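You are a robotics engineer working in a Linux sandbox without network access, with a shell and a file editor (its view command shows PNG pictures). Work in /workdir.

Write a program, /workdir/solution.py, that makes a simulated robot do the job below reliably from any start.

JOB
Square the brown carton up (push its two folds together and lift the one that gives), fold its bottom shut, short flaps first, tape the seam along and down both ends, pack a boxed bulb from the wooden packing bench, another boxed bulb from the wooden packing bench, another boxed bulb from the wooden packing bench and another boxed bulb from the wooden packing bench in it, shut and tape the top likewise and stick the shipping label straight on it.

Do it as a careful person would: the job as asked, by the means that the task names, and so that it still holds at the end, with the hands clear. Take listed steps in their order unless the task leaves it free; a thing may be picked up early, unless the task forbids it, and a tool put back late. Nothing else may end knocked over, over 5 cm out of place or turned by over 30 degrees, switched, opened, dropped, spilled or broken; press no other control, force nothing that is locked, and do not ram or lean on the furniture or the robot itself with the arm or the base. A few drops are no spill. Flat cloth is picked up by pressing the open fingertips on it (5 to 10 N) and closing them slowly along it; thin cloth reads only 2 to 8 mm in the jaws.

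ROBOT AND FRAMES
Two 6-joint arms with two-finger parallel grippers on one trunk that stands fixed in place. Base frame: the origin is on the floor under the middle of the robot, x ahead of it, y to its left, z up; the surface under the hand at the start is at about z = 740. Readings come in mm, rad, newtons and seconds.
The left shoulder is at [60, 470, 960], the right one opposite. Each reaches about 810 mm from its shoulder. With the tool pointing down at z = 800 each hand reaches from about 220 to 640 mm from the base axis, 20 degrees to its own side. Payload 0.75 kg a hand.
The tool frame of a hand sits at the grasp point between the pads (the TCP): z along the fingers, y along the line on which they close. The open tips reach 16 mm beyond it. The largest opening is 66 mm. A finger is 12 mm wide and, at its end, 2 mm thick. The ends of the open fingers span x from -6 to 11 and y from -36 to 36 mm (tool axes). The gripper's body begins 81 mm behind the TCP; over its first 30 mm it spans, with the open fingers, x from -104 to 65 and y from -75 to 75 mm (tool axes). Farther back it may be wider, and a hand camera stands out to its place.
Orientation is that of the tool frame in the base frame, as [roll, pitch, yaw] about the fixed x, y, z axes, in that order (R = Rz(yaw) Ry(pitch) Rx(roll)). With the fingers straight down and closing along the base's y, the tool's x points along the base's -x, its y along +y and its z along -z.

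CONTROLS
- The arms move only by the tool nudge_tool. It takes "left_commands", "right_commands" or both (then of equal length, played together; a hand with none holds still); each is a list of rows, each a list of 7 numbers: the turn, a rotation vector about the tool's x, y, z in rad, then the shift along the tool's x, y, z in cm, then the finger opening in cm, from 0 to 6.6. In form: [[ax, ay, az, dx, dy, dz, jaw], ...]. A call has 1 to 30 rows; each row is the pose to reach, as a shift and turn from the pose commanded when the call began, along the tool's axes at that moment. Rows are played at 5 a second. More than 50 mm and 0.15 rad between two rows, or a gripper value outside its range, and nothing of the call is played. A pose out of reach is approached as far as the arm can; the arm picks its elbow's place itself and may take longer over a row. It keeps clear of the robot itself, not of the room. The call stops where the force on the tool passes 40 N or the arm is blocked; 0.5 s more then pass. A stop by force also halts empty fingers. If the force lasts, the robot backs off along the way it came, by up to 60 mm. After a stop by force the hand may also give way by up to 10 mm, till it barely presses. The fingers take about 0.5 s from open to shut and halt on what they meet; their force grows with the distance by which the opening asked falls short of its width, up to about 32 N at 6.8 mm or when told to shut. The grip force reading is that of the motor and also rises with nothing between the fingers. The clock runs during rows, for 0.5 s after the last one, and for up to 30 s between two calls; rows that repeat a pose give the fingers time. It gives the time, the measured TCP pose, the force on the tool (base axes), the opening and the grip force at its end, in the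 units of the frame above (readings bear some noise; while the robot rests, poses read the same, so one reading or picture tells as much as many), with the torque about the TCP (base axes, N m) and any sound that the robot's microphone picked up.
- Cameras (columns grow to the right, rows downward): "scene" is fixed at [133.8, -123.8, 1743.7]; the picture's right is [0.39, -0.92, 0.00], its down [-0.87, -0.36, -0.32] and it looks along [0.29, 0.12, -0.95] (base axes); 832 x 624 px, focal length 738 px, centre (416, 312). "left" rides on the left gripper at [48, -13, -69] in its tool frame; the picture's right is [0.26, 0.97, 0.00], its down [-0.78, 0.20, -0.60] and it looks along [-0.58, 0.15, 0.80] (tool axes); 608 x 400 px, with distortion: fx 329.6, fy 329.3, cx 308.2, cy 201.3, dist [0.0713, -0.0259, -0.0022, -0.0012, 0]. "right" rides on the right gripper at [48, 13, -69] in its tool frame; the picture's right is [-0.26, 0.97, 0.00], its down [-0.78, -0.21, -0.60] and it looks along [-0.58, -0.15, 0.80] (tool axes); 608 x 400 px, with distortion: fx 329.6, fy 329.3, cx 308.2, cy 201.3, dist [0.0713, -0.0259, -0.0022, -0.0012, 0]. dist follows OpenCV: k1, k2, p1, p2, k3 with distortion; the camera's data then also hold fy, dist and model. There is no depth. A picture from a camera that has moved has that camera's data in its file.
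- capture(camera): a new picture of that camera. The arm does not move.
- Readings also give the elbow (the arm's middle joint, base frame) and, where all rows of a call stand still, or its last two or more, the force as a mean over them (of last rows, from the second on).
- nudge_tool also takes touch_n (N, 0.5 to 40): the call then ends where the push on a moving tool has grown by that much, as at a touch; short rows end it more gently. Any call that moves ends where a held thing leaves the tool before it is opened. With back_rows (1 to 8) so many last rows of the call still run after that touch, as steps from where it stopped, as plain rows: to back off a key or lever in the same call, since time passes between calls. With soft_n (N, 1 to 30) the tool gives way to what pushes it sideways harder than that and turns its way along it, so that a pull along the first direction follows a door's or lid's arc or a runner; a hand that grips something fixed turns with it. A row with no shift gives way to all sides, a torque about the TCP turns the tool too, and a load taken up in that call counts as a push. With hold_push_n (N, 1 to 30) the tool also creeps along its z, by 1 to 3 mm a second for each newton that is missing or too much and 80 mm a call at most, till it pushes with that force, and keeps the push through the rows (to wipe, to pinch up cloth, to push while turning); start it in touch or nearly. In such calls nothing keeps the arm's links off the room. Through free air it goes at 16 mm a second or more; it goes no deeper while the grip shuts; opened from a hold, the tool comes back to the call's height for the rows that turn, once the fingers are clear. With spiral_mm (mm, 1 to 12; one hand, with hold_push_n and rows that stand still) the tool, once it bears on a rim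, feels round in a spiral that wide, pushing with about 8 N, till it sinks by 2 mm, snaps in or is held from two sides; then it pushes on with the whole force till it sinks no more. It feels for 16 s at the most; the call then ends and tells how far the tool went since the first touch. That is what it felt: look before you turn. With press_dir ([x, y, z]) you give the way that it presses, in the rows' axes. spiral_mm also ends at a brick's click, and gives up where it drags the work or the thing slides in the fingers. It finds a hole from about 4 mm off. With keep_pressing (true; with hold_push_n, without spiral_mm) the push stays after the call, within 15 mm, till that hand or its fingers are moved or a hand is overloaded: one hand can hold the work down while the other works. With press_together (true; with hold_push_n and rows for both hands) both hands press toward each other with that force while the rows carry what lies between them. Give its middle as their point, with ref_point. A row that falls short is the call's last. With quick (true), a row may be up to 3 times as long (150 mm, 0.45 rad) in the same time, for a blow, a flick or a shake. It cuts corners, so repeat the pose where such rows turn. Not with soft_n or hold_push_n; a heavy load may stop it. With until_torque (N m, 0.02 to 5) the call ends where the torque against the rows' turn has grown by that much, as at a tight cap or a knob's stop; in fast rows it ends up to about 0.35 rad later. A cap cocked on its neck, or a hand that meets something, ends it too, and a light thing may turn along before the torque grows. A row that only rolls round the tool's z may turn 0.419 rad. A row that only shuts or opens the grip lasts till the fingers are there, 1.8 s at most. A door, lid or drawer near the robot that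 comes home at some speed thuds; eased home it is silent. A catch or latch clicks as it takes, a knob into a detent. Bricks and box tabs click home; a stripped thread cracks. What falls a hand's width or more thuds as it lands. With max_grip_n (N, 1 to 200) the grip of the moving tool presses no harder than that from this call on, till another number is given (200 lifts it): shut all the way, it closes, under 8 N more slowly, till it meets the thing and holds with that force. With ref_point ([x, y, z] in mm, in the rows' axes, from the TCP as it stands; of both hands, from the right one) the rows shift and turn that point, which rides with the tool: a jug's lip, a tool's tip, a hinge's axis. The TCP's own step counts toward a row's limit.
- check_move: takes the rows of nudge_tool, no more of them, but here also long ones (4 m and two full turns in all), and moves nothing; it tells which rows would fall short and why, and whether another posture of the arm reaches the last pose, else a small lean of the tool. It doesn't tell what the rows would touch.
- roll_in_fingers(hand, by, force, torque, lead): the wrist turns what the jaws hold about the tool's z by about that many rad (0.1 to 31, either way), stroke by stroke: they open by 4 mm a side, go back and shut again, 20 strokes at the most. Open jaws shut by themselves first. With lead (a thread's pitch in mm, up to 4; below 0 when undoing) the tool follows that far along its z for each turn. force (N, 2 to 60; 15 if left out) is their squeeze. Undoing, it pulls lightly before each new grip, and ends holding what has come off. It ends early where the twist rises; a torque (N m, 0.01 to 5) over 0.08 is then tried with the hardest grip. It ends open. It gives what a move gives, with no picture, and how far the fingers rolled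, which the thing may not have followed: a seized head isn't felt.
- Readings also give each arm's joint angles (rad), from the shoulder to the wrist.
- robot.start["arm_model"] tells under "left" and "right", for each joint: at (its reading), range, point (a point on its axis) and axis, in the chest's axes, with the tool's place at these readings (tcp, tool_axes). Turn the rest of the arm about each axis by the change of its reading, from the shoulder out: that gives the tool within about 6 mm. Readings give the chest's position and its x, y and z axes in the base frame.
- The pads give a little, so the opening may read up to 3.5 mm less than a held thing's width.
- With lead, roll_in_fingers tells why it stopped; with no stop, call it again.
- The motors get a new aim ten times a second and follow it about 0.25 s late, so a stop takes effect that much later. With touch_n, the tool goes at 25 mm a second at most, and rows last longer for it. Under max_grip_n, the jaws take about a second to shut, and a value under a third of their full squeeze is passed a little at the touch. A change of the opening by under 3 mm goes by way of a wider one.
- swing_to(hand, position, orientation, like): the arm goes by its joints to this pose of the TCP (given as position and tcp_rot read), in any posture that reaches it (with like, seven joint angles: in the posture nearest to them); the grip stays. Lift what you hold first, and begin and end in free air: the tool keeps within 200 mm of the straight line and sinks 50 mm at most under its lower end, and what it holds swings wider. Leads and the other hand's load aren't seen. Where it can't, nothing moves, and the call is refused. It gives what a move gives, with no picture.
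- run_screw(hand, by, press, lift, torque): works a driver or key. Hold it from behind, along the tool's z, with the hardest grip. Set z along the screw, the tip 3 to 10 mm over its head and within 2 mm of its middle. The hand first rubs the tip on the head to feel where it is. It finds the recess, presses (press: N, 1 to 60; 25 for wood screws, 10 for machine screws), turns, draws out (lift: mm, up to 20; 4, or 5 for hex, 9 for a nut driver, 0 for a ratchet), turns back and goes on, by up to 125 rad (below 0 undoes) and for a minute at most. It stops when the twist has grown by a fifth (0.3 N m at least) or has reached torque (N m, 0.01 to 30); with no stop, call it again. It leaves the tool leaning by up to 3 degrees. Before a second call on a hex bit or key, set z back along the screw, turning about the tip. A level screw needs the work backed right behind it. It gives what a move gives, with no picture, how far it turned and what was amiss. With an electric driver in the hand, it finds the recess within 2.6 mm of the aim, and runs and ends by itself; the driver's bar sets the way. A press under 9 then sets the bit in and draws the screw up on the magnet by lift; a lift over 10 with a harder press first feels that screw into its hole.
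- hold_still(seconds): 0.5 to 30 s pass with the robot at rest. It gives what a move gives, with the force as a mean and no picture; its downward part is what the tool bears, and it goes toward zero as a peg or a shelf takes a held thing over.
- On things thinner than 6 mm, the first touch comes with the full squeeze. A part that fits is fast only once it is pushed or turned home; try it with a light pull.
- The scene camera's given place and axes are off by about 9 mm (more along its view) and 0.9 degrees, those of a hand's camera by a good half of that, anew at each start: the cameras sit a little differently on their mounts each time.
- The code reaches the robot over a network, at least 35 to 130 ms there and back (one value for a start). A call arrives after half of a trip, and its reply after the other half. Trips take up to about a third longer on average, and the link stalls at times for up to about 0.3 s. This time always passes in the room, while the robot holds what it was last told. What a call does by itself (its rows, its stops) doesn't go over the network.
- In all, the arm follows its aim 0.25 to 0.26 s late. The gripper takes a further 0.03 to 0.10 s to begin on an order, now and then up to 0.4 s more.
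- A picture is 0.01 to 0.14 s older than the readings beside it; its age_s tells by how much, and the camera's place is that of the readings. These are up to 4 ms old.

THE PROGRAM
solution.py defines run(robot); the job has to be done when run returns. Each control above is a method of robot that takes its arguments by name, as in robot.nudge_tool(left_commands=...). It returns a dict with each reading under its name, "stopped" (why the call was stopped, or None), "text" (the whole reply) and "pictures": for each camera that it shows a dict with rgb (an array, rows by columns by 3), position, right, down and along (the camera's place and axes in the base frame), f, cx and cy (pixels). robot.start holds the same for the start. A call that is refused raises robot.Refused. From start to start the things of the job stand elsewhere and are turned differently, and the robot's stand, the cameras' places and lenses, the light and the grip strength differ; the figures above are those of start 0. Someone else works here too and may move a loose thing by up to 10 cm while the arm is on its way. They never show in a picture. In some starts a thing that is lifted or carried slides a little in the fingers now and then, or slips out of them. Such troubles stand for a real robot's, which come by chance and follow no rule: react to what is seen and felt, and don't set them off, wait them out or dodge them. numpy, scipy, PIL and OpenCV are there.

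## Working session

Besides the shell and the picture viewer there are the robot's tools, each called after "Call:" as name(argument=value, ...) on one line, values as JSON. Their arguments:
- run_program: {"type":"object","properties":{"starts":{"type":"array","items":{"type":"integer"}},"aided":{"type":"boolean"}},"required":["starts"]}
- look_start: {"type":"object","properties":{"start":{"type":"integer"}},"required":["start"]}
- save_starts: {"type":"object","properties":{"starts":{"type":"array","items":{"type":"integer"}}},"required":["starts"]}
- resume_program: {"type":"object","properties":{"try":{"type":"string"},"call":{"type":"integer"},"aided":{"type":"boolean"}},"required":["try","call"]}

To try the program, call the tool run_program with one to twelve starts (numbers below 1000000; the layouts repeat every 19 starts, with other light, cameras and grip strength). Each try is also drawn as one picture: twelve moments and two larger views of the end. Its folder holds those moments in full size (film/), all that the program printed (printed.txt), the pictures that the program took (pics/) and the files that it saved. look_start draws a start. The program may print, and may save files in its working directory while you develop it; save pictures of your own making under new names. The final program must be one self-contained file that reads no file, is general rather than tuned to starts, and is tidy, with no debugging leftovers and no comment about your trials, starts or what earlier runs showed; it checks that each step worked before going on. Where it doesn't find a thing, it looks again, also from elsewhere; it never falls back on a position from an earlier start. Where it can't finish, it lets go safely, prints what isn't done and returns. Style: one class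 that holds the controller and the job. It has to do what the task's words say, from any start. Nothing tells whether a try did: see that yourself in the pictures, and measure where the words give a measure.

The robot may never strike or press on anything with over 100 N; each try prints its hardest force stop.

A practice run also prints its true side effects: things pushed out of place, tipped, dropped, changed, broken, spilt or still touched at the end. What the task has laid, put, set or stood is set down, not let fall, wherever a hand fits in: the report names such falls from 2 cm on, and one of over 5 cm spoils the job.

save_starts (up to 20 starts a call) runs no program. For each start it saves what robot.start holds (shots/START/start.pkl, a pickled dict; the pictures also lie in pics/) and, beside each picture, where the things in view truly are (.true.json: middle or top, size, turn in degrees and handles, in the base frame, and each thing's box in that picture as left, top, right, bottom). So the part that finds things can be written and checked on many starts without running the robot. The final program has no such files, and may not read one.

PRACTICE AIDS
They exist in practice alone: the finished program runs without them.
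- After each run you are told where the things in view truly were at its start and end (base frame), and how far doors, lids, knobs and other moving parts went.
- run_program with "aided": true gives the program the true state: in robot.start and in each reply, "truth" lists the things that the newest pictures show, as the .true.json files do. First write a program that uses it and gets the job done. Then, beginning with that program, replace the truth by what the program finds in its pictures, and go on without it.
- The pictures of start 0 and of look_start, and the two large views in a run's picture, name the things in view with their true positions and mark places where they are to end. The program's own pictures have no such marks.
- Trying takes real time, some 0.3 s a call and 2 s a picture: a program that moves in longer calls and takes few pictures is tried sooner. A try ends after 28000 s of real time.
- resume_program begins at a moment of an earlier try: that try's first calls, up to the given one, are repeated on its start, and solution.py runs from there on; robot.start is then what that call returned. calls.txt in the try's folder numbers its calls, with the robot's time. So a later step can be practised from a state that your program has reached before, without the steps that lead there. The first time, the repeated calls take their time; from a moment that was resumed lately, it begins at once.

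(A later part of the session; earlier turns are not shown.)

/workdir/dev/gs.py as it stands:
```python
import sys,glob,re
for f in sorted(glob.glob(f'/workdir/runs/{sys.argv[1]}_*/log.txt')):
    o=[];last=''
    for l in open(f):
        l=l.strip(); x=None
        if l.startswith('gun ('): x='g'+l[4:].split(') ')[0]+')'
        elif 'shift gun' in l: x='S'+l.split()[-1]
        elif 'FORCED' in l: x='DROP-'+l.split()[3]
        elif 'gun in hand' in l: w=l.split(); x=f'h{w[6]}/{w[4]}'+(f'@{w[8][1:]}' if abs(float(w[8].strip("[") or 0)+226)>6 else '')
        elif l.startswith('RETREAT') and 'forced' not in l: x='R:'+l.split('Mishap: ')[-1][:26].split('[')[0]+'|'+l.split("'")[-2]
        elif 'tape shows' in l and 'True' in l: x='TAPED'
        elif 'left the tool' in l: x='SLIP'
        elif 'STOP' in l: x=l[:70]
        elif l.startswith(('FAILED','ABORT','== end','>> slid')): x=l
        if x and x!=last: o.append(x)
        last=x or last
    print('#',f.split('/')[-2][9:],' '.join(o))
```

Call:
run_program(starts=[100,101,102,103,104,105,106,107,108,109])

```text
start 100: the program ran to its end; ended at 1500 s after 677 calls; force stops 0; side effects: none; picture: runs/100_start100/film.png
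truly, at the start (base frame, mm): brown carton middle [429.0, -100.0, 742.0], turned -107.0 degrees; boxed bulb middle [351.0, 260.0, 764.0], turned 4.0 degrees; brown carton inside top [382.0, -85.0, 823.0], turned -107.0 degrees; boxed bulb middle [476.0, 115.0, 764.0], turned -175.0 degrees; boxed bulb middle [342.0, 146.0, 764.0], turned 3.0 degrees; boxed bulb middle [512.0, 251.0, 764.0], turned -21.0 degrees; shipping label middle [643.0, 151.0, 815.0], turned -85.0 degrees; brown carton left bottom flap middle [352.0, -35.0, 748.0], turned to 0.0 degrees (shut 90.0, open 0.0); brown carton front bottom flap middle [337.0, -72.0, 742.0], turned to 0.0 degrees (shut 90.0, open 0.0); brown carton left wall middle [441.0, -61.0, 748.0], turned to 2.0 degrees (shut 90.0, open 0.0); brown carton back bottom flap middle [290.0, -225.0, 751.0], turned to 0.0 degrees (shut 90.0, open 0.0); brown carton back wall middle [383.0, -253.0, 751.0], turned to 178.0 degrees (shut 90.0, open 0.0); brown carton left top flap middle [529.0, -88.0, 748.0], turned to 0.0 degrees (shut 90.0, open 0.0); brown carton front top flap middle [521.0, -128.0, 742.0], turned to 0.0 degrees (shut 90.0, open 0.0); label feeder middle [668.0, 153.0, 777.0], turned -85.0 degrees; brown carton back top flap middle [475.0, -281.0, 751.0], turned to 0.0 degrees (shut 90.0, open 0.0)
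truly, at the end (base frame, mm): brown carton middle [449.0, -148.0, 797.0], turned -44.0 degrees; shipping label middle [416.0, -181.0, 855.0], turned -134.0 degrees; brown carton back top flap middle [364.0, -237.0, 853.0], turned to 90.1 degrees (shut 90.0, open 0.0); brown carton back wall middle [336.0, -266.0, 797.0], turned to 90.2 degrees (shut 90.0, open 0.0); brown carton right top flap middle [451.0, -263.0, 849.0], turned to 90.0 degrees (shut 90.0, open 0.0); brown carton right wall middle [481.0, -291.0, 797.0], turned to 89.8 degrees (shut 90.0, open 0.0); brown carton front top flap middle [421.0, -177.0, 853.0], turned to 90.3 degrees (shut 90.0, open 0.0); brown carton left top flap middle [334.0, -151.0, 849.0], turned to 90.0 degrees (shut 90.0, open 0.0); brown carton left wall middle [305.0, -122.0, 797.0], turned to 89.8 degrees (shut 90.0, open 0.0); red tape gun middle [576.0, -479.0, 769.0], turned -12.0 degrees; label feeder middle [668.0, 153.0, 777.0], turned -85.0 degrees
truly, parts that move: brown carton left bottom flap turns from 90 (shut) to 0 (open) degrees: 0 at the start, 0 to 96 on the way, 89.7 at the end; brown carton front bottom flap turns from 90 (shut) to 0 (open) degrees: 0 at the start, 0 to 90.3 on the way, 90 at the end; brown carton left wall turns from 90 (shut) to 0 (open) degrees: 2 at the start, 2 to 133.2 on the way, 89.8 at the end; brown carton back bottom flap turns from 90 (shut) to 0 (open) degrees: 0 at the start, 0 to 90.3 on the way, 90 at the end; brown carton back wall turns from 90 (shut) to 0 (open) degrees: 178 at the start, 46.8 to 178 on the way, 90.2 at the end; brown carton left top flap turns from 90 (shut) to 0 (open) degrees: 0 at the start, 0 to 96 on the way, 90 at the end; brown carton front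 top flap turns from 90 (shut) to 0 (open) degrees: 0 at the start, -43.7 to 90.3 on the way, 90.3 at the end; brown carton back top flap turns from 90 (shut) to 0 (open) degrees: 0 at the start, -39 to 90.3 on the way, 90.1 at the end
Trying to move the bulbs out of the way: the bulb is not in the fingers

start 101: the program ran to its end; ended at 1501 s after 658 calls; force stops 0; side effects: none; picture: runs/100_start101/film.png
truly, at the start (base frame, mm): brown carton middle [376.0, -199.0, 742.0], turned -84.0 degrees; boxed bulb middle [496.0, 120.0, 764.0], turned -8.0 degrees; brown carton inside top [326.0, -204.0, 823.0], turned -84.0 degrees; boxed bulb middle [355.0, 15.0, 764.0], turned -24.0 degrees; boxed bulb middle [365.0, 161.0, 764.0], turned -30.0 degrees; boxed bulb middle [493.0, 8.0, 764.0], turned 116.0 degrees; shipping label middle [635.0, 73.0, 815.0], turned -95.0 degrees; brown carton left wall middle [371.0, -159.0, 748.0], turned to 2.0 degrees (shut 90.0, open 0.0); brown carton left bottom flap middle [280.0, -169.0, 748.0], turned to 0.0 degrees (shut 90.0, open 0.0); brown carton front bottom flap middle [280.0, -209.0, 742.0], turned to 0.0 degrees (shut 90.0, open 0.0); brown carton left top flap middle [463.0, -149.0, 748.0], turned to 0.0 degrees (shut 90.0, open 0.0); brown carton front top flap middle [472.0, -189.0, 742.0], turned to 0.0 degrees (shut 90.0, open 0.0); brown carton back wall middle [393.0, -358.0, 751.0], turned to 178.0 degrees (shut 90.0, open 0.0); brown carton back bottom flap middle [297.0, -368.0, 751.0], turned to 0.0 degrees (shut 90.0, open 0.0); brown carton back top flap middle [489.0, -348.0, 751.0], turned to 0.0 degrees (shut 90.0, open 0.0); carton leaflet middle [694.0, -246.0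, 873.0], turned -91.0 degrees
truly, at the end (base frame, mm): brown carton middle [447.0, -151.0, 797.0], turned -44.0 degrees; shipping label middle [416.0, -185.0, 855.0], turned -134.0 degrees; brown carton back top flap middle [361.0, -239.0, 853.0], turned to 90.1 degrees (shut 90.0, open 0.0); brown carton back wall middle [333.0, -268.0, 797.0], turned to 90.1 degrees (shut 90.0, open 0.0); brown carton right top flap middle [448.0, -266.0, 849.0], turned to 90.0 degrees (shut 90.0, open 0.0); brown carton right wall middle [477.0, -294.0, 797.0], turned to 89.9 degrees (shut 90.0, open 0.0); brown carton front top flap middle [419.0, -180.0, 853.0], turned to 90.3 degrees (shut 90.0, open 0.0); brown carton left top flap middle [332.0, -153.0, 849.0], turned to 90.0 degrees (shut 90.0, open 0.0); brown carton left wall middle [303.0, -125.0, 797.0], turned to 89.9 degrees (shut 90.0, open 0.0); red tape gun middle [584.0, -593.0, 769.0], turned 21.0 degrees; label feeder middle [661.0, 70.0, 777.0], turned -95.0 degrees
truly, parts that move: brown carton left wall turns from 90 (shut) to 0 (open) degrees: 2 at the start, 2 to 132.3 on the way, 89.9 at the end; brown carton left bottom flap turns from 90 (shut) to 0 (open) degrees: 0 at the start, 0 to 96.4 on the way, 89.7 at the end; brown carton front bottom flap turns from 90 (shut) to 0 (open) degrees: 0 at the start, 0 to 90.3 on the way, 90 at the end; brown carton left top flap turns from 90 (shut) to 0 (open) degrees: 0 at the start, 0 to 96.6 on the way, 90 at the end; brown carton front top flap turns from 90 (shut) to 0 (open) degrees: 0 at the start, -42.8 to 90.3 on the way, 90.3 at the end; brown carton back wall turns from 90 (shut) to 0 (open) degrees: 178 at the start, 47.7 to 178 on the way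, 90.1 at the end; brown carton back bottom flap turns from 90 (shut) to 0 (open) degrees: 0 at the start, 0 to 90.3 on the way, 90 at the end; brown carton back top flap turns from 90 (shut) to 0 (open) degrees: 0 at the start, -41 to 90.3 on the way, 90.1 at the end
Trying to move the bulbs out of the way: the bulb is not in the fingers

start 102: the program ran to its end; ended at 1056 s after 455 calls; force stops 0; side effects: tape gun is still touched; picture: runs/100_start102/film.png
truly, at the start (base frame, mm): brown carton middle [390.0, -126.0, 742.0], turned -103.0 degrees; boxed bulb middle [315.0, 192.0, 764.0], turned -4.0 degrees; brown carton inside top [342.0, -116.0, 823.0], turned -103.0 degrees; boxed bulb middle [428.0, 75.0, 764.0], turned -78.0 degrees; boxed bulb middle [317.0, 74.0, 764.0], turned -12.0 degrees; boxed bulb middle [434.0, 202.0, 764.0], turned 3.0 degrees; shipping label middle [562.0, 112.0, 815.0], turned -93.0 degrees; brown carton left bottom flap middle [309.0, -67.0, 748.0], turned to 0.0 degrees (shut 90.0, open 0.0); brown carton front bottom flap middle [296.0, -105.0, 742.0], turned to 0.0 degrees (shut 90.0, open 0.0); brown carton left wall middle [399.0, -87.0, 748.0], turned to 2.0 degrees (shut 90.0, open 0.0); brown carton back bottom flap middle [261.0, -261.0, 751.0], turned to 0.0 degrees (shut 90.0, open 0.0); brown carton back wall middle [355.0, -282.0, 751.0], turned to 178.0 degrees (shut 90.0, open 0.0); brown carton left top flap middle [489.0, -108.0, 748.0], turned to 0.0 degrees (shut 90.0, open 0.0); brown carton front top flap middle [484.0, -148.0, 742.0], turned to 0.0 degrees (shut 90.0, open 0.0); brown carton back top flap middle [449.0, -304.0, 751.0], turned to 0.0 degrees (shut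 90.0, open 0.0); carton leaflet middle [647.0, -188.0, 873.0], turned -90.0 degrees
truly, at the end (base frame, mm): brown carton middle [318.0, -267.0, 876.0], turned -42.0 degrees; boxed bulb middle [273.0, 343.0, 764.0], turned 91.0 degrees; brown carton inside top [373.0, -206.0, 926.0], turned -42.0 degrees; boxed bulb middle [346.0, 344.0, 764.0], turned 91.0 degrees; boxed bulb middle [418.0, 342.0, 764.0], turned -89.0 degrees; boxed bulb middle [492.0, 347.0, 764.0], turned 91.0 degrees; shipping label middle [562.0, 112.0, 815.0], turned -93.0 degrees; brown carton front bottom flap middle [345.0, -236.0, 933.0], turned to 89.1 degrees (shut 90.0, open 0.0); brown carton right bottom flap middle [433.0, -260.0, 928.0], turned to 89.6 degrees (shut 90.0, open 0.0); red tape gun middle [262.0, -432.0, 766.0], turned 40.0 degrees; brown carton right wall middle [464.0, -287.0, 876.0], turned to 89.8 degrees (shut 90.0, open 0.0); brown carton front top flap middle [318.0, -267.0, 780.0], turned to 0.6 degrees (shut 90.0, open 0.0); brown carton back bottom flap middle [400.0, -175.0, 934.0], turned to 87.9 degrees (shut 90.0, open 0.0); brown carton left bottom flap middle [312.0, -152.0, 928.0], turned to 89.6 degrees (shut 90.0, open 0.0); brown carton right top flap middle [464.0, -287.0, 784.0], turned to 0.0 degrees (shut 90.0, open 0.0); brown carton left wall middle [282.0, -125.0, 876.0], turned to 89.8 degrees (shut 90.0, open 0.0)
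truly, parts that move: brown carton left bottom flap turns from 90 (shut) to 0 (open) degrees: 0 at the start, 0 to 96.1 on the way, 89.6 at the end; brown carton front bottom flap turns from 90 (shut) to 0 (open) degrees: 0 at the start, 0 to 90.3 on the way, 89.1 at the end; brown carton left wall turns from 90 (shut) to 0 (open) degrees: 2 at the start, 2 to 132.2 on the way, 89.8 at the end; brown carton back bottom flap turns from 90 (shut) to 0 (open) degrees: 0 at the start, 0 to 90.3 on the way, 87.9 at the end; brown carton back wall turns from 90 (shut) to 0 (open) degrees: 178 at the start, 47.8 to 178 on the way, 90.2 at the end; brown carton left top flap turns from 90 (shut) to 0 (open) degrees: 0 at the start, 0 to 0 on the way, 0 at the end; brown carton front top flap turns from 90 (shut) to 0 (open) degrees: 0 at the start, -0.4 to 2.1 on the way, 0.6 at the end; brown carton back top flap turns from 90 (shut) to 0 (open) degrees: 0 at the start, -0.7 to 1 on the way, 0.3 at the end
Trying to move the bulbs out of the way: it is not where it was
Trying to tape the bottom: the arm was stopped
Trying to put the tape gun back: the arm was stopped
Trying to put the tape gun back: the arm was stopped
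Trying to put the tape gun back: the arm was stopped
Trying to put the tape gun back: the arm was stopped
Trying to put the tape gun back: the arm was stopped
Trying to put the tape gun back: the arm was stopped
Trying to put the tape gun back: the arm was stopped

start 103: the program ran to its end; ended at 1477 s after 680 calls; force stops 0; side effects: none; picture: runs/100_start103/film.png
truly, at the start (base frame, mm): brown carton middle [385.0, -109.0, 742.0], turned -82.0 degrees; boxed bulb middle [342.0, 121.0, 764.0], turned -4.0 degrees; brown carton inside top [336.0, -116.0, 823.0], turned -82.0 degrees; boxed bulb middle [462.0, 107.0, 764.0], turned 159.0 degrees; boxed bulb middle [369.0, 192.0, 764.0], turned 1.0 degrees; boxed bulb middle [562.0, 208.0, 764.0], turned 19.0 degrees; shipping label middle [678.0, 167.0, 815.0], turned -89.0 degrees; brown carton left wall middle [379.0, -69.0, 748.0], turned to 2.0 degrees (shut 90.0, open 0.0); brown carton left bottom flap middle [288.0, -82.0, 748.0], turned to 0.0 degrees (shut 90.0, open 0.0); brown carton front bottom flap middle [290.0, -122.0, 742.0], turned to 0.0 degrees (shut 90.0, open 0.0); brown carton left top flap middle [471.0, -56.0, 748.0], turned to 0.0 degrees (shut 90.0, open 0.0); brown carton front top flap middle [480.0, -96.0, 742.0], turned to 0.0 degrees (shut 90.0, open 0.0); brown carton back wall middle [407.0, -267.0, 751.0], turned to 178.0 degrees (shut 90.0, open 0.0); brown carton back bottom flap middle [312.0, -281.0, 751.0], turned to 0.0 degrees (shut 90.0, open 0.0); brown carton back top flap middle [503.0, -254.0, 751.0], turned to 0.0 degrees (shut 90.0, open 0.0); brown carton right wall middle [413.0, -307.0, 745.0], turned to 2.0 degrees (shut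 90.0, open 0.0)
truly, at the end (base frame, mm): brown carton middle [452.0, -148.0, 797.0], turned -43.0 degrees; shipping label middle [418.0, -180.0, 855.0], turned -133.0 degrees; brown carton back top flap middle [368.0, -237.0, 853.0], turned to 90.1 degrees (shut 90.0, open 0.0); brown carton back wall middle [340.0, -267.0, 797.0], turned to 90.1 degrees (shut 90.0, open 0.0); brown carton right top flap middle [455.0, -263.0, 849.0], turned to 90.0 degrees (shut 90.0, open 0.0); brown carton right wall middle [484.0, -291.0, 797.0], turned to 89.9 degrees (shut 90.0, open 0.0); brown carton front top flap middle [424.0, -177.0, 853.0], turned to 90.3 degrees (shut 90.0, open 0.0); brown carton left top flap middle [337.0, -151.0, 849.0], turned to 90.0 degrees (shut 90.0, open 0.0); red tape gun middle [492.0, -501.0, 769.0], turned -19.0 degrees; brown carton left wall middle [307.0, -123.0, 797.0], turned to 89.9 degrees (shut 90.0, open 0.0)
truly, parts that move: brown carton left wall turns from 90 (shut) to 0 (open) degrees: 2 at the start, 2 to 133.1 on the way, 89.9 at the end; brown carton left bottom flap turns from 90 (shut) to 0 (open) degrees: 0 at the start, 0 to 96.1 on the way, 89.7 at the end; brown carton front bottom flap turns from 90 (shut) to 0 (open) degrees: 0 at the start, 0 to 90.3 on the way, 90.1 at the end; brown carton left top flap turns from 90 (shut) to 0 (open) degrees: 0 at the start, 0 to 96.2 on the way, 90 at the end; brown carton front top flap turns from 90 (shut) to 0 (open) degrees: 0 at the start, -42.8 to 90.3 on the way, 90.3 at the end; brown carton back wall turns from 90 (shut) to 0 (open) degrees: 178 at the start, 46.9 to 178 on the way, 90.1 at the end; brown carton back bottom flap turns from 90 (shut) to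 0 (open) degrees: 0 at the start, 0 to 90.3 on the way, 90 at the end; brown carton back top flap turns from 90 (shut) to 0 (open) degrees: 0 at the start, -40.3 to 90.3 on the way, 90.1 at the end

start 104: the program ran to its end; ended at 1556 s after 718 calls; force stops 0; side effects: none; picture: runs/100_start104/film.png
truly, at the start (base frame, mm): brown carton middle [405.0, -106.0, 742.0], turned -78.0 degrees; boxed bulb middle [484.0, 74.0, 764.0], turned 2.0 degrees; brown carton inside top [357.0, -116.0, 823.0], turned -78.0 degrees; boxed bulb middle [463.0, 151.0, 764.0], turned 1.0 degrees; boxed bulb middle [347.0, 85.0, 764.0], turned 9.0 degrees; boxed bulb middle [347.0, 188.0, 764.0], turned 23.0 degrees; shipping label middle [589.0, 140.0, 815.0], turned -89.0 degrees; brown carton left bottom flap middle [307.0, -86.0, 748.0], turned to 0.0 degrees (shut 90.0, open 0.0); brown carton front bottom flap middle [311.0, -126.0, 742.0], turned to 0.0 degrees (shut 90.0, open 0.0); brown carton left wall middle [397.0, -67.0, 748.0], turned to 2.0 degrees (shut 90.0, open 0.0); brown carton back bottom flap middle [344.0, -282.0, 751.0], turned to 0.0 degrees (shut 90.0, open 0.0); label feeder middle [615.0, 141.0, 777.0], turned -89.0 degrees; brown carton back wall middle [439.0, -262.0, 751.0], turned to 178.0 degrees (shut 90.0, open 0.0); brown carton left top flap middle [487.0, -47.0, 748.0], turned to 0.0 degrees (shut 90.0, open 0.0); brown carton front top flap middle [500.0, -86.0, 742.0], turned to 0.0 degrees (shut 90.0, open 0.0); brown carton back top flap middle [533.0, -242.0, 751.0], turned to 0.0 degrees (shut 90.0, open 0.0)
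truly, at the end (base frame, mm): brown carton middle [443.0, -147.0, 797.0], turned -44.0 degrees; shipping label middle [407.0, -182.0, 855.0], turned -134.0 degrees; brown carton back top flap middle [358.0, -236.0, 853.0], turned to 90.1 degrees (shut 90.0, open 0.0); brown carton back wall middle [329.0, -265.0, 797.0], turned to 90.2 degrees (shut 90.0, open 0.0); brown carton right top flap middle [445.0, -263.0, 849.0], turned to 90.0 degrees (shut 90.0, open 0.0); brown carton right wall middle [474.0, -291.0, 797.0], turned to 89.8 degrees (shut 90.0, open 0.0); brown carton front top flap middle [415.0, -177.0, 853.0], turned to 90.3 degrees (shut 90.0, open 0.0); brown carton left top flap middle [328.0, -150.0, 849.0], turned to 90.0 degrees (shut 90.0, open 0.0); brown carton left wall middle [298.0, -122.0, 797.0], turned to 89.8 degrees (shut 90.0, open 0.0); label feeder middle [615.0, 141.0, 777.0], turned -89.0 degrees; red tape gun middle [611.0, -575.0, 769.0], turned 6.0 degrees
truly, parts that move: brown carton left bottom flap turns from 90 (shut) to 0 (open) degrees: 0 at the start, 0 to 96.5 on the way, 89.7 at the end; brown carton front bottom flap turns from 90 (shut) to 0 (open) degrees: 0 at the start, 0 to 90.3 on the way, 90 at the end; brown carton left wall turns from 90 (shut) to 0 (open) degrees: 2 at the start, 2 to 133.3 on the way, 89.8 at the end; brown carton back bottom flap turns from 90 (shut) to 0 (open) degrees: 0 at the start, 0 to 90.3 on the way, 90 at the end; brown carton back wall turns from 90 (shut) to 0 (open) degrees: 178 at the start, 46.7 to 178 on the way, 90.2 at the end; brown carton left top flap turns from 90 (shut) to 0 (open) degrees: 0 at the start, 0 to 96.6 on the way, 90 at the end; brown carton front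 top flap turns from 90 (shut) to 0 (open) degrees: 0 at the start, -42 to 90.3 on the way, 90.3 at the end; brown carton back top flap turns from 90 (shut) to 0 (open) degrees: 0 at the start, -40.2 to 90.3 on the way, 90.1 at the end
Trying to move the bulbs out of the way: it is not where it was
Trying to pack bulb 3: it is not where it was

start 105: the program ran to its end; ended at 1489 s after 684 calls; force stops 0; side effects: none; picture: runs/100_start105/film.png
truly, at the start (base frame, mm): brown carton middle [390.0, -40.0, 742.0], turned -90.0 degrees; boxed bulb middle [467.0, 173.0, 764.0], turned 148.0 degrees; brown carton inside top [340.0, -40.0, 823.0], turned -90.0 degrees; boxed bulb middle [309.0, 265.0, 764.0], turned -4.0 degrees; boxed bulb middle [435.0, 264.0, 764.0], turned 5.0 degrees; boxed bulb middle [303.0, 170.0, 764.0], turned 3.0 degrees; shipping label middle [575.0, 215.0, 815.0], turned -90.0 degrees; brown carton left bottom flap middle [298.0, 0.0, 748.0], turned to 0.0 degrees (shut 90.0, open 0.0); brown carton front bottom flap middle [294.0, -40.0, 742.0], turned to 0.0 degrees (shut 90.0, open 0.0); brown carton left wall middle [390.0, 0.0, 748.0], turned to 2.0 degrees (shut 90.0, open 0.0); brown carton back bottom flap middle [294.0, -200.0, 751.0], turned to 0.0 degrees (shut 90.0, open 0.0); brown carton back wall middle [390.0, -200.0, 751.0], turned to 178.0 degrees (shut 90.0, open 0.0); brown carton left top flap middle [482.0, 0.0, 748.0], turned to 0.0 degrees (shut 90.0, open 0.0); brown carton front top flap middle [486.0, -40.0, 742.0], turned to 0.0 degrees (shut 90.0, open 0.0); brown carton back top flap middle [486.0, -200.0, 751.0], turned to 0.0 degrees (shut 90.0, open 0.0); label feeder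 middle [601.0, 215.0, 777.0], turned -90.0 degrees
truly, at the end (base frame, mm): brown carton middle [423.0, -150.0, 797.0], turned -44.0 degrees; shipping label middle [392.0, -185.0, 855.0], turned -135.0 degrees; brown carton back top flap middle [337.0, -238.0, 853.0], turned to 90.1 degrees (shut 90.0, open 0.0); brown carton right top flap middle [424.0, -265.0, 849.0], turned to 90.0 degrees (shut 90.0, open 0.0); brown carton back wall middle [309.0, -268.0, 797.0], turned to 90.2 degrees (shut 90.0, open 0.0); red tape gun middle [429.0, -451.0, 769.0], turned 4.0 degrees; brown carton right wall middle [453.0, -294.0, 797.0], turned to 89.8 degrees (shut 90.0, open 0.0); brown carton front top flap middle [394.0, -179.0, 853.0], turned to 90.3 degrees (shut 90.0, open 0.0); brown carton left top flap middle [307.0, -152.0, 849.0], turned to 90.0 degrees (shut 90.0, open 0.0); brown carton left wall middle [278.0, -124.0, 797.0], turned to 89.8 degrees (shut 90.0, open 0.0); label feeder middle [601.0, 215.0, 777.0], turned -90.0 degrees; carton leaflet middle [642.0, -90.0, 873.0], turned -90.0 degrees
truly, parts that move: brown carton left bottom flap turns from 90 (shut) to 0 (open) degrees: 0 at the start, 0 to 96.2 on the way, 89.7 at the end; brown carton front bottom flap turns from 90 (shut) to 0 (open) degrees: 0 at the start, -0.9 to 90.3 on the way, 90 at the end; brown carton left wall turns from 90 (shut) to 0 (open) degrees: 2 at the start, 2 to 132.1 on the way, 89.8 at the end; brown carton back bottom flap turns from 90 (shut) to 0 (open) degrees: 0 at the start, -0.7 to 90.3 on the way, 90 at the end; brown carton back wall turns from 90 (shut) to 0 (open) degrees: 178 at the start, 47.9 to 178 on the way, 90.2 at the end; brown carton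 left top flap turns from 90 (shut) to 0 (open) degrees: 0 at the start, 0 to 96.7 on the way, 90 at the end; brown carton front top flap turns from 90 (shut) to 0 (open) degrees: 0 at the start, -43.5 to 90.3 on the way, 90.3 at the end; brown carton back top flap turns from 90 (shut) to 0 (open) degrees: 0 at the start, -38.8 to 90.3 on the way, 90.1 at the end
Trying to move the bulbs out of the way: it is not where it was
Trying to move the bulbs out of the way: the arm was stopped

start 106: the program ran to its end; ended at 1624 s after 732 calls; force stops 0; side effects: none; picture: runs/100_start106/film.png
truly, at the start (base frame, mm): brown carton middle [364.0, -122.0, 742.0], turned -74.0 degrees; boxed bulb middle [540.0, 179.0, 764.0], turned -13.0 degrees; brown carton inside top [316.0, -136.0, 823.0], turned -74.0 degrees; boxed bulb middle [335.0, 136.0, 764.0], turned 0.0 degrees; boxed bulb middle [330.0, 241.0, 764.0], turned 13.0 degrees; boxed bulb middle [494.0, 77.0, 764.0], turned 58.0 degrees; shipping label middle [645.0, 216.0, 815.0], turned -98.0 degrees; brown carton left wall middle [353.0, -84.0, 748.0], turned to 2.0 degrees (shut 90.0, open 0.0); brown carton left top flap middle [441.0, -58.0, 748.0], turned to 0.0 degrees (shut 90.0, open 0.0); brown carton left bottom flap middle [264.0, -110.0, 748.0], turned to 0.0 degrees (shut 90.0, open 0.0); brown carton front top flap middle [456.0, -95.0, 742.0], turned to 0.0 degrees (shut 90.0, open 0.0); brown carton front bottom flap middle [272.0, -150.0, 742.0], turned to 0.0 degrees (shut 90.0, open 0.0); label feeder middle [671.0, 212.0, 777.0], turned -98.0 degrees; brown carton back wall middle [409.0, -276.0, 751.0], turned to 178.0 degrees (shut 90.0, open 0.0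); brown carton back top flap middle [502.0, -248.0, 751.0], turned to 0.0 degrees (shut 90.0, open 0.0); brown carton back bottom flap middle [317.0, -303.0, 751.0], turned to 0.0 degrees (shut 90.0, open 0.0)
truly, at the end (base frame, mm): brown carton middle [447.0, -152.0, 797.0], turned -45.0 degrees; shipping label middle [413.0, -184.0, 855.0], turned -134.0 degrees; brown carton back top flap middle [361.0, -240.0, 853.0], turned to 90.1 degrees (shut 90.0, open 0.0); brown carton back wall middle [332.0, -269.0, 797.0], turned to 90.2 degrees (shut 90.0, open 0.0); brown carton right top flap middle [447.0, -268.0, 849.0], turned to 90.0 degrees (shut 90.0, open 0.0); brown carton right wall middle [476.0, -297.0, 797.0], turned to 89.8 degrees (shut 90.0, open 0.0); brown carton front top flap middle [419.0, -181.0, 853.0], turned to 90.3 degrees (shut 90.0, open 0.0); brown carton left top flap middle [332.0, -154.0, 849.0], turned to 90.0 degrees (shut 90.0, open 0.0); brown carton left wall middle [303.0, -125.0, 797.0], turned to 89.8 degrees (shut 90.0, open 0.0); red tape gun middle [500.0, -538.0, 769.0], turned 22.0 degrees; label feeder middle [671.0, 212.0, 777.0], turned -98.0 degrees
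truly, parts that move: brown carton left wall turns from 90 (shut) to 0 (open) degrees: 2 at the start, 2 to 133.6 on the way, 89.8 at the end; brown carton left top flap turns from 90 (shut) to 0 (open) degrees: 0 at the start, 0 to 96.2 on the way, 90 at the end; brown carton left bottom flap turns from 90 (shut) to 0 (open) degrees: 0 at the start, 0 to 95.9 on the way, 89.7 at the end; brown carton front top flap turns from 90 (shut) to 0 (open) degrees: 0 at the start, -42.8 to 90.3 on the way, 90.3 at the end; brown carton front bottom flap turns from 90 (shut) to 0 (open) degrees: 0 at the start, 0 to 90.3 on the way, 90 at the end; brown carton back wall turns from 90 (shut) to 0 (open) degrees: 178 at the start, 46.4 to 178 on the way, 90.2 at the end; brown carton back top flap turns from 90 (shut) to 0 (open) degrees: 0 at the start, -41.9 to 90.3 on the way, 90.1 at the end; brown carton back bottom flap turns from 90 (shut) to 0 (open) degrees: 0 at the start, 0 to 90.3 on the way, 90 at the end
Trying to pack bulb 2: the bulb is not in the fingers
Trying to tape the top: the arm was stopped

start 107: the program ran to its end; ended at 1479 s after 660 calls; force stops 0; side effects: none; picture: runs/100_start107/film.png
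truly, at the start (base frame, mm): brown carton middle [361.0, -160.0, 742.0], turned -74.0 degrees; boxed bulb middle [532.0, 24.0, 764.0], turned -5.0 degrees; brown carton inside top [313.0, -174.0, 823.0], turned -74.0 degrees; boxed bulb middle [382.0, 34.0, 764.0], turned -2.0 degrees; boxed bulb middle [364.0, 147.0, 764.0], turned -30.0 degrees; boxed bulb middle [488.0, 128.0, 764.0], turned 17.0 degrees; shipping label middle [629.0, 135.0, 815.0], turned -91.0 degrees; brown carton left bottom flap middle [261.0, -147.0, 748.0], turned to 0.0 degrees (shut 90.0, open 0.0); brown carton left wall middle [349.0, -121.0, 748.0], turned to 2.0 degrees (shut 90.0, open 0.0); brown carton front bottom flap middle [268.0, -187.0, 742.0], turned to 0.0 degrees (shut 90.0, open 0.0); brown carton left top flap middle [438.0, -95.0, 748.0], turned to 0.0 degrees (shut 90.0, open 0.0); label feeder middle [655.0, 134.0, 777.0], turned -91.0 degrees; brown carton front top flap middle [453.0, -133.0, 742.0], turned to 0.0 degrees (shut 90.0, open 0.0); brown carton back bottom flap middle [313.0, -340.0, 751.0], turned to 0.0 degrees (shut 90.0, open 0.0); brown carton back wall middle [406.0, -313.0, 751.0], turned to 178.0 degrees (shut 90.0, open 0.0); brown carton back top flap middle [498.0, -286.0, 751.0], turned to 0.0 degrees (shut 90.0, open 0.0)
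truly, at the end (base frame, mm): brown carton middle [448.0, -153.0, 797.0], turned -44.0 degrees; shipping label middle [416.0, -187.0, 855.0], turned -134.0 degrees; brown carton back top flap middle [362.0, -241.0, 853.0], turned to 90.1 degrees (shut 90.0, open 0.0); brown carton back wall middle [333.0, -270.0, 797.0], turned to 90.1 degrees (shut 90.0, open 0.0); brown carton right top flap middle [449.0, -268.0, 849.0], turned to 90.0 degrees (shut 90.0, open 0.0); brown carton right wall middle [478.0, -297.0, 797.0], turned to 89.9 degrees (shut 90.0, open 0.0); brown carton front top flap middle [419.0, -182.0, 853.0], turned to 90.3 degrees (shut 90.0, open 0.0); brown carton left top flap middle [333.0, -155.0, 849.0], turned to 90.0 degrees (shut 90.0, open 0.0); brown carton left wall middle [303.0, -126.0, 797.0], turned to 89.9 degrees (shut 90.0, open 0.0); label feeder middle [655.0, 134.0, 777.0], turned -91.0 degrees; red tape gun middle [542.0, -638.0, 769.0], turned -7.0 degrees
truly, parts that move: brown carton left bottom flap turns from 90 (shut) to 0 (open) degrees: 0 at the start, 0 to 96 on the way, 89.7 at the end; brown carton left wall turns from 90 (shut) to 0 (open) degrees: 2 at the start, 2 to 133 on the way, 89.9 at the end; brown carton front bottom flap turns from 90 (shut) to 0 (open) degrees: 0 at the start, 0 to 90.3 on the way, 90 at the end; brown carton left top flap turns from 90 (shut) to 0 (open) degrees: 0 at the start, 0 to 96.3 on the way, 90 at the end; brown carton front top flap turns from 90 (shut) to 0 (open) degrees: 0 at the start, -40.3 to 90.3 on the way, 90.3 at the end; brown carton back bottom flap turns from 90 (shut) to 0 (open) degrees: 0 at the start, 0 to 90.3 on the way, 90 at the end; brown carton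 back wall turns from 90 (shut) to 0 (open) degrees: 178 at the start, 47 to 178 on the way, 90.1 at the end; brown carton back top flap turns from 90 (shut) to 0 (open) degrees: 0 at the start, -40.2 to 90.3 on the way, 90.1 at the end

start 108: the program ran to its end; ended at 992 s after 465 calls; force stops 6, the hardest at 64 N; side effects: none; picture: runs/100_start108/film.png
truly, at the start (base frame, mm): brown carton middle [390.0, -117.0, 742.0], turned -80.0 degrees; boxed bulb middle [496.0, 71.0, 764.0], turned 21.0 degrees; brown carton inside top [341.0, -126.0, 823.0], turned -80.0 degrees; boxed bulb middle [340.0, 120.0, 764.0], turned 18.0 degrees; boxed bulb middle [337.0, 257.0, 764.0], turned -4.0 degrees; boxed bulb middle [521.0, 216.0, 764.0], turned 13.0 degrees; shipping label middle [631.0, 168.0, 815.0], turned -97.0 degrees; brown carton left bottom flap middle [292.0, -94.0, 748.0], turned to 0.0 degrees (shut 90.0, open 0.0); brown carton left wall middle [383.0, -78.0, 748.0], turned to 2.0 degrees (shut 90.0, open 0.0); brown carton front bottom flap middle [295.0, -134.0, 742.0], turned to 0.0 degrees (shut 90.0, open 0.0); brown carton left top flap middle [474.0, -62.0, 748.0], turned to 0.0 degrees (shut 90.0, open 0.0); brown carton front top flap middle [485.0, -101.0, 742.0], turned to 0.0 degrees (shut 90.0, open 0.0); brown carton back bottom flap middle [323.0, -292.0, 751.0], turned to 0.0 degrees (shut 90.0, open 0.0); brown carton back wall middle [418.0, -275.0, 751.0], turned to 178.0 degrees (shut 90.0, open 0.0); brown carton back top flap middle [513.0, -258.0, 751.0], turned to 0.0 degrees (shut 90.0, open 0.0); brown carton right bottom flap middle [334.0, -330.0, 745.0], turned to -0.0 degrees (shut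 90.0, open 0.0)
truly, at the end (base frame, mm): brown carton middle [332.0, -259.0, 876.0], turned -44.0 degrees; boxed bulb middle [289.0, 385.0, 764.0], turned 90.0 degrees; boxed bulb middle [363.0, 382.0, 764.0], turned 90.0 degrees; boxed bulb middle [435.0, 383.0, 764.0], turned 91.0 degrees; boxed bulb middle [508.0, 384.0, 764.0], turned 90.0 degrees; shipping label middle [631.0, 168.0, 815.0], turned -97.0 degrees; brown carton front bottom flap middle [354.0, -237.0, 958.0], turned to 50.1 degrees (shut 90.0, open 0.0); brown carton right bottom flap middle [448.0, -256.0, 930.0], turned to 87.3 degrees (shut 90.0, open 0.0); brown carton right wall middle [477.0, -284.0, 876.0], turned to 89.7 degrees (shut 90.0, open 0.0); brown carton front top flap middle [332.0, -260.0, 780.0], turned to -0.9 degrees (shut 90.0, open 0.0); red tape gun middle [489.0, -440.0, 789.0], turned -102.0 degrees; brown carton left bottom flap middle [330.0, -144.0, 930.0], turned to 87.3 degrees (shut 90.0, open 0.0); brown carton back bottom flap middle [424.0, -163.0, 959.0], turned to 49.6 degrees (shut 90.0, open 0.0); brown carton right top flap middle [477.0, -284.0, 784.0], turned to 0.5 degrees (shut 90.0, open 0.0); brown carton left wall middle [300.0, -116.0, 876.0], turned to 89.7 degrees (shut 90.0, open 0.0); brown carton back wall middle [445.0, -141.0, 876.0], turned to 90.3 degrees (shut 90.0, open 0.0)
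truly, parts that move: brown carton left bottom flap turns from 90 (shut) to 0 (open) degrees: 0 at the start, 0 to 96.1 on the way, 87.3 at the end; brown carton left wall turns from 90 (shut) to 0 (open) degrees: 2 at the start, 2 to 133.1 on the way, 89.7 at the end; brown carton front bottom flap turns from 90 (shut) to 0 (open) degrees: 0 at the start, 0 to 90.3 on the way, 50.1 at the end; brown carton left top flap turns from 90 (shut) to 0 (open) degrees: 0 at the start, 0 to 0 on the way, 0 at the end; brown carton front top flap turns from 90 (shut) to 0 (open) degrees: 0 at the start, -3.9 to 8.9 on the way, -0.9 at the end; brown carton back bottom flap turns from 90 (shut) to 0 (open) degrees: 0 at the start, 0 to 90.3 on the way, 49.6 at the end; brown carton back wall turns from 90 (shut) to 0 (open) degrees: 178 at the start, 46.9 to 178 on the way, 90.3 at the end; brown carton back top flap turns from 90 (shut) to 0 (open) degrees: 0 at the start, -0.8 to 5.8 on the way, 1.5 at the end
Trying to move the bulbs out of the way: the bulb is not in the fingers
Trying to tape the bottom: the arm was stopped
Trying to tape the bottom: the arm was stopped
Trying to tape the bottom: the arm was stopped
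Trying to tape the bottom: the arm was stopped
Trying to tape the bottom: the arm was stopped
Trying to tape the bottom: the arm was stopped
Trying to tape the bottom: the arm was stopped

start 109: the program ran to its end; ended at 1617 s after 712 calls; force stops 0; side effects: none; picture: runs/100_start109/film.png
truly, at the start (base frame, mm): brown carton middle [440.0, -90.0, 742.0], turned -90.0 degrees; boxed bulb middle [353.0, 120.0, 764.0], turned 3.0 degrees; brown carton inside top [390.0, -90.0, 823.0], turned -90.0 degrees; boxed bulb middle [536.0, 111.0, 764.0], turned -102.0 degrees; boxed bulb middle [485.0, 214.0, 764.0], turned 5.0 degrees; boxed bulb middle [359.0, 215.0, 764.0], turned -4.0 degrees; shipping label middle [625.0, 165.0, 815.0], turned -90.0 degrees; brown carton left bottom flap middle [348.0, -50.0, 748.0], turned to 0.0 degrees (shut 90.0, open 0.0); brown carton front bottom flap middle [344.0, -90.0, 742.0], turned to 0.0 degrees (shut 90.0, open 0.0); brown carton left wall middle [440.0, -50.0, 748.0], turned to 2.0 degrees (shut 90.0, open 0.0); brown carton back bottom flap middle [344.0, -250.0, 751.0], turned to 0.0 degrees (shut 90.0, open 0.0); brown carton left top flap middle [532.0, -50.0, 748.0], turned to 0.0 degrees (shut 90.0, open 0.0); brown carton front top flap middle [536.0, -90.0, 742.0], turned to 0.0 degrees (shut 90.0, open 0.0); brown carton back wall middle [440.0, -250.0, 751.0], turned to 178.0 degrees (shut 90.0, open 0.0); brown carton back top flap middle [536.0, -250.0, 751.0], turned to 0.0 degrees (shut 90.0, open 0.0); carton leaflet middle [692.0, -140.0, 873.0], turned -90.0 degrees
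truly, at the end (base frame, mm): brown carton middle [450.0, -149.0, 797.0], turned -45.0 degrees; shipping label middle [416.0, -184.0, 855.0], turned -135.0 degrees; brown carton back top flap middle [364.0, -237.0, 853.0], turned to 90.1 degrees (shut 90.0, open 0.0); brown carton back wall middle [336.0, -266.0, 797.0], turned to 90.1 degrees (shut 90.0, open 0.0); brown carton right top flap middle [451.0, -265.0, 849.0], turned to 90.0 degrees (shut 90.0, open 0.0); brown carton right wall middle [480.0, -293.0, 797.0], turned to 89.9 degrees (shut 90.0, open 0.0); brown carton front top flap middle [422.0, -178.0, 853.0], turned to 90.3 degrees (shut 90.0, open 0.0); brown carton left top flap middle [335.0, -151.0, 849.0], turned to 90.0 degrees (shut 90.0, open 0.0); red tape gun middle [472.0, -496.0, 769.0], turned 5.0 degrees; brown carton left wall middle [306.0, -122.0, 797.0], turned to 89.9 degrees (shut 90.0, open 0.0); label feeder middle [651.0, 165.0, 777.0], turned -90.0 degrees
truly, parts that move: brown carton left bottom flap turns from 90 (shut) to 0 (open) degrees: 0 at the start, 0 to 96.1 on the way, 89.7 at the end; brown carton front bottom flap turns from 90 (shut) to 0 (open) degrees: 0 at the start, 0 to 90.3 on the way, 90 at the end; brown carton left wall turns from 90 (shut) to 0 (open) degrees: 2 at the start, 2 to 133.3 on the way, 89.9 at the end; brown carton back bottom flap turns from 90 (shut) to 0 (open) degrees: 0 at the start, 0 to 90.3 on the way, 90 at the end; brown carton left top flap turns from 90 (shut) to 0 (open) degrees: 0 at the start, 0 to 96.2 on the way, 90 at the end; brown carton front top flap turns from 90 (shut) to 0 (open) degrees: 0 at the start, -41.4 to 90.3 on the way, 90.3 at the end; brown carton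 back wall turns from 90 (shut) to 0 (open) degrees: 178 at the start, 46.7 to 178 on the way, 90.1 at the end; brown carton back top flap turns from 90 (shut) to 0 (open) degrees: 0 at the start, -40.7 to 90.3 on the way, 90.1 at the end
Trying to tape the top: the arm was stopped
```

```bash
cd /workdir; python3 dev/gs.py 100 2>&1 | cut -c1-260 | head -90
```

```text
# 100 R:the bulb is not in the fin|check_bulb:1056 g(706 -525 -2)) h77.8/0.92 h65.6/0.92 TAPED g(698 -564 -12)) h80.5/0.9 h65.3/0.92 TAPED g(699 -565 -12)) == end 1499.7
# 101 R:the bulb is not in the fin|check_bulb:1056 g(721 -586 21)) h75.3/0.93 TAPED g(723 -588 21)) g(722 -589 21)) h71.7/0.92 TAPED g(726 -591 21)) == end 1500.7
# 102 R:it is not where it was |confirm:868 g(631 -590 -2)) h83.6/0.66 h62.4/0.89 SLIP R:the arm was stopped |play:598 TAPED g(335 -302 -140)) S-1.0 R:the arm was stopped |play:598 g(335 -300 -140)) S-1.0 R:the arm was stopped |play:598 g(335 -301 -140)) S-1.0
# 103 g(610 -568 -12)) h67.8/0.87 TAPED g(597 -602 -21)) h83.6/0.71 h60.6/0.84 g(603 -581 -16)) h80.1/0.89 h69.4/0.89 TAPED g(600 -601 -21)) == end 1476.8
# 104 R:it is not where it was |confirm:868 g(744 -596 8)) h77.1/0.92 h64.3/0.89 TAPED g(746 -595 9)) R:it is not where it was |confirm:868 g(746 -595 9)) h77.8/0.9 h62.5/0.9 TAPED g(763 -606 6)) == end 1556.3
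# 105 R:it is not where it was |confirm:868 SLIP R:the arm was stopped |play:598 g(566 -489 4)) h79.2/0.88 h68.7/0.87 >> slid h73.7/0.84@-232.7 TAPED g(573 -491 4)) g(573 -490 4)) h73.0/0.87 TAPED g(572 -493 4)) == end 1489.4
# 106 g(646 -531 22)) h81.9/0.87 h64.2/0.87 TAPED g(705 -655 -10)) S1.0 g(650 -536 22)) R:the bulb is not in the fin|check_bulb:1056 g(650 -537 22)) h82.3/0.9 h64.3/0.9 SLIP R:the arm was stopped |play:598 TAPED g(718 -690 45)) S0.0 g(554 -527 91)) S-0.0 g(575
# 107 g(671 -699 -6)) h70.0/0.89 TAPED g(669 -718 -10)) h70.7/0.9 TAPED g(673 -707 -8)) == end 1478.6
# 108 R:the bulb is not in the fin|check_bulb:1056 g(684 -570 -13)) h83.2/0.85 h60.9/0.92 g(681 -579 -16)) h85.9/0.87 h59.8/0.89 g(688 -572 -13)) SLIP R:the arm was stopped |play:598 g(469 -548 168)) S-0.0 STOP stopped in row 3 (right hand): the force on the t
# 109 g(618 -538 5)) h79.3/0.87 h65.0/0.89 TAPED g(658 -589 -5)) S1.0 g(616 -541 4)) h83.4/0.86 h62.5/0.91 SLIP R:the arm was stopped |play:598 TAPED g(575 -736 8)) S0.0 g(566 -531 92)) S-0.0 g(590 -565 43)) S1.0 g(615 -536 5)) == end 1616.6
```

View /workdir/runs/100_start102/film.png

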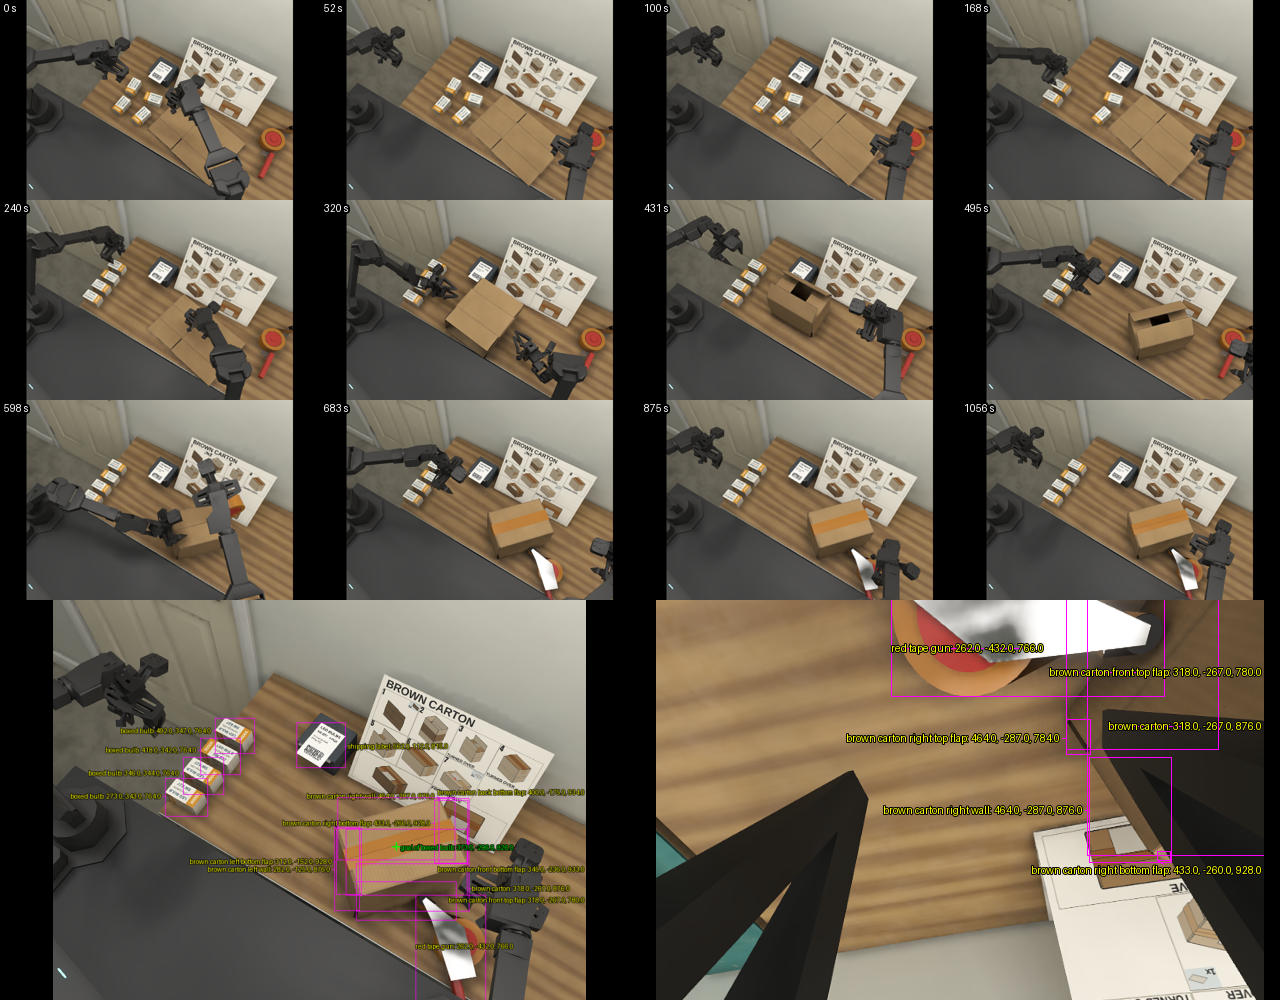

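View /workdir/runs/100_start108/film.png

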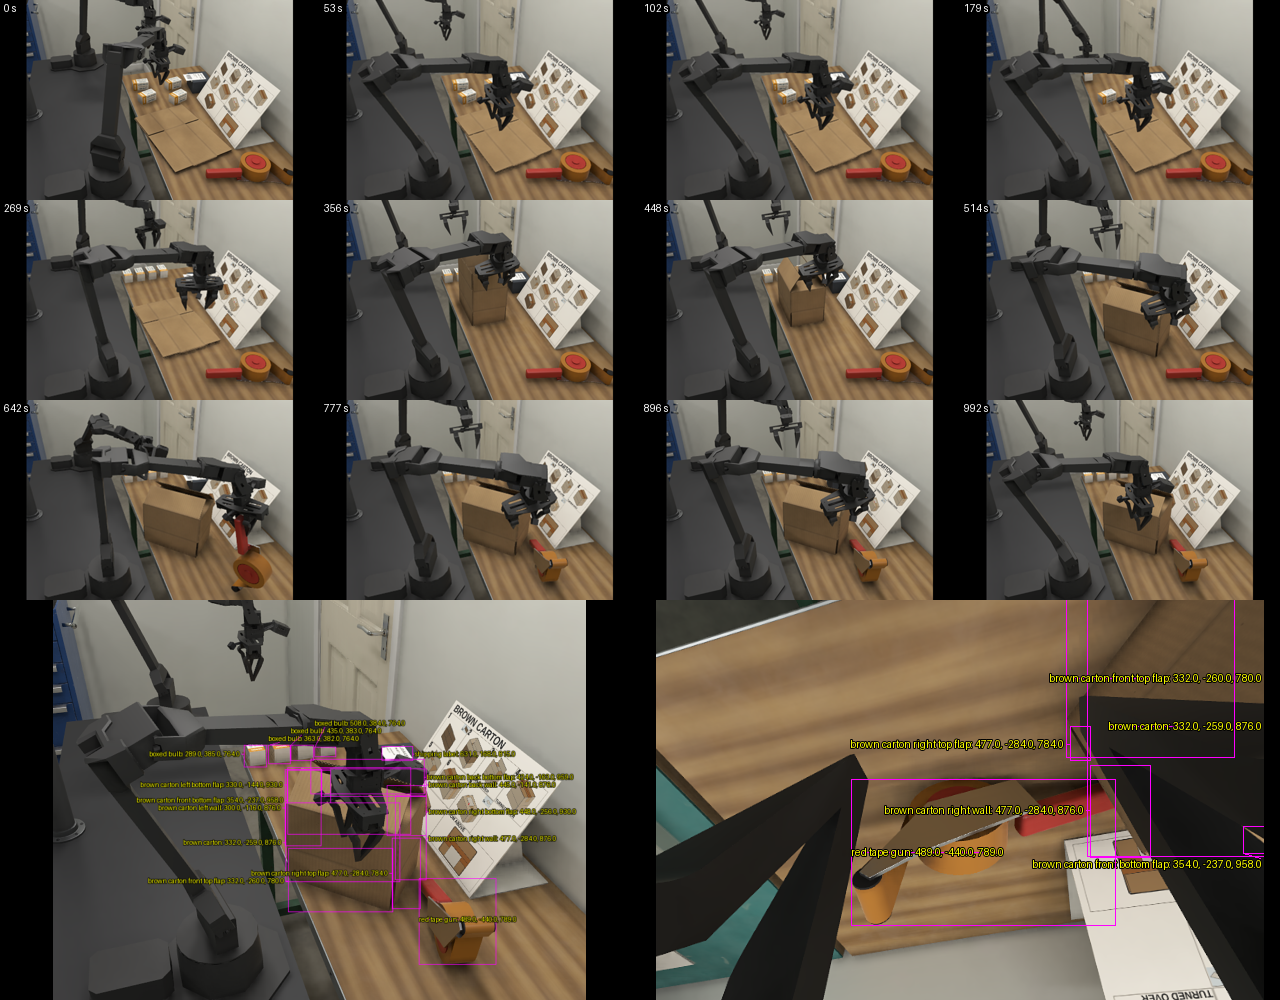

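```bash
cd /workdir; grep -n "SLIP" runs/100_start102/log.txt | head; awk '/SLIP/{f=1} f' runs/100_start102/log.txt | cut -c1-220 | head -70
```

```text
(no output)
```

```bash
cd /workdir; awk '/SLIP/{f=1} f' runs/100_start108/log.txt | cut -c1-240 | head -50; grep -B12 SLIP runs/100_start108/log.txt | cut -c1-200 | head -30
```

```text
(no output)
```

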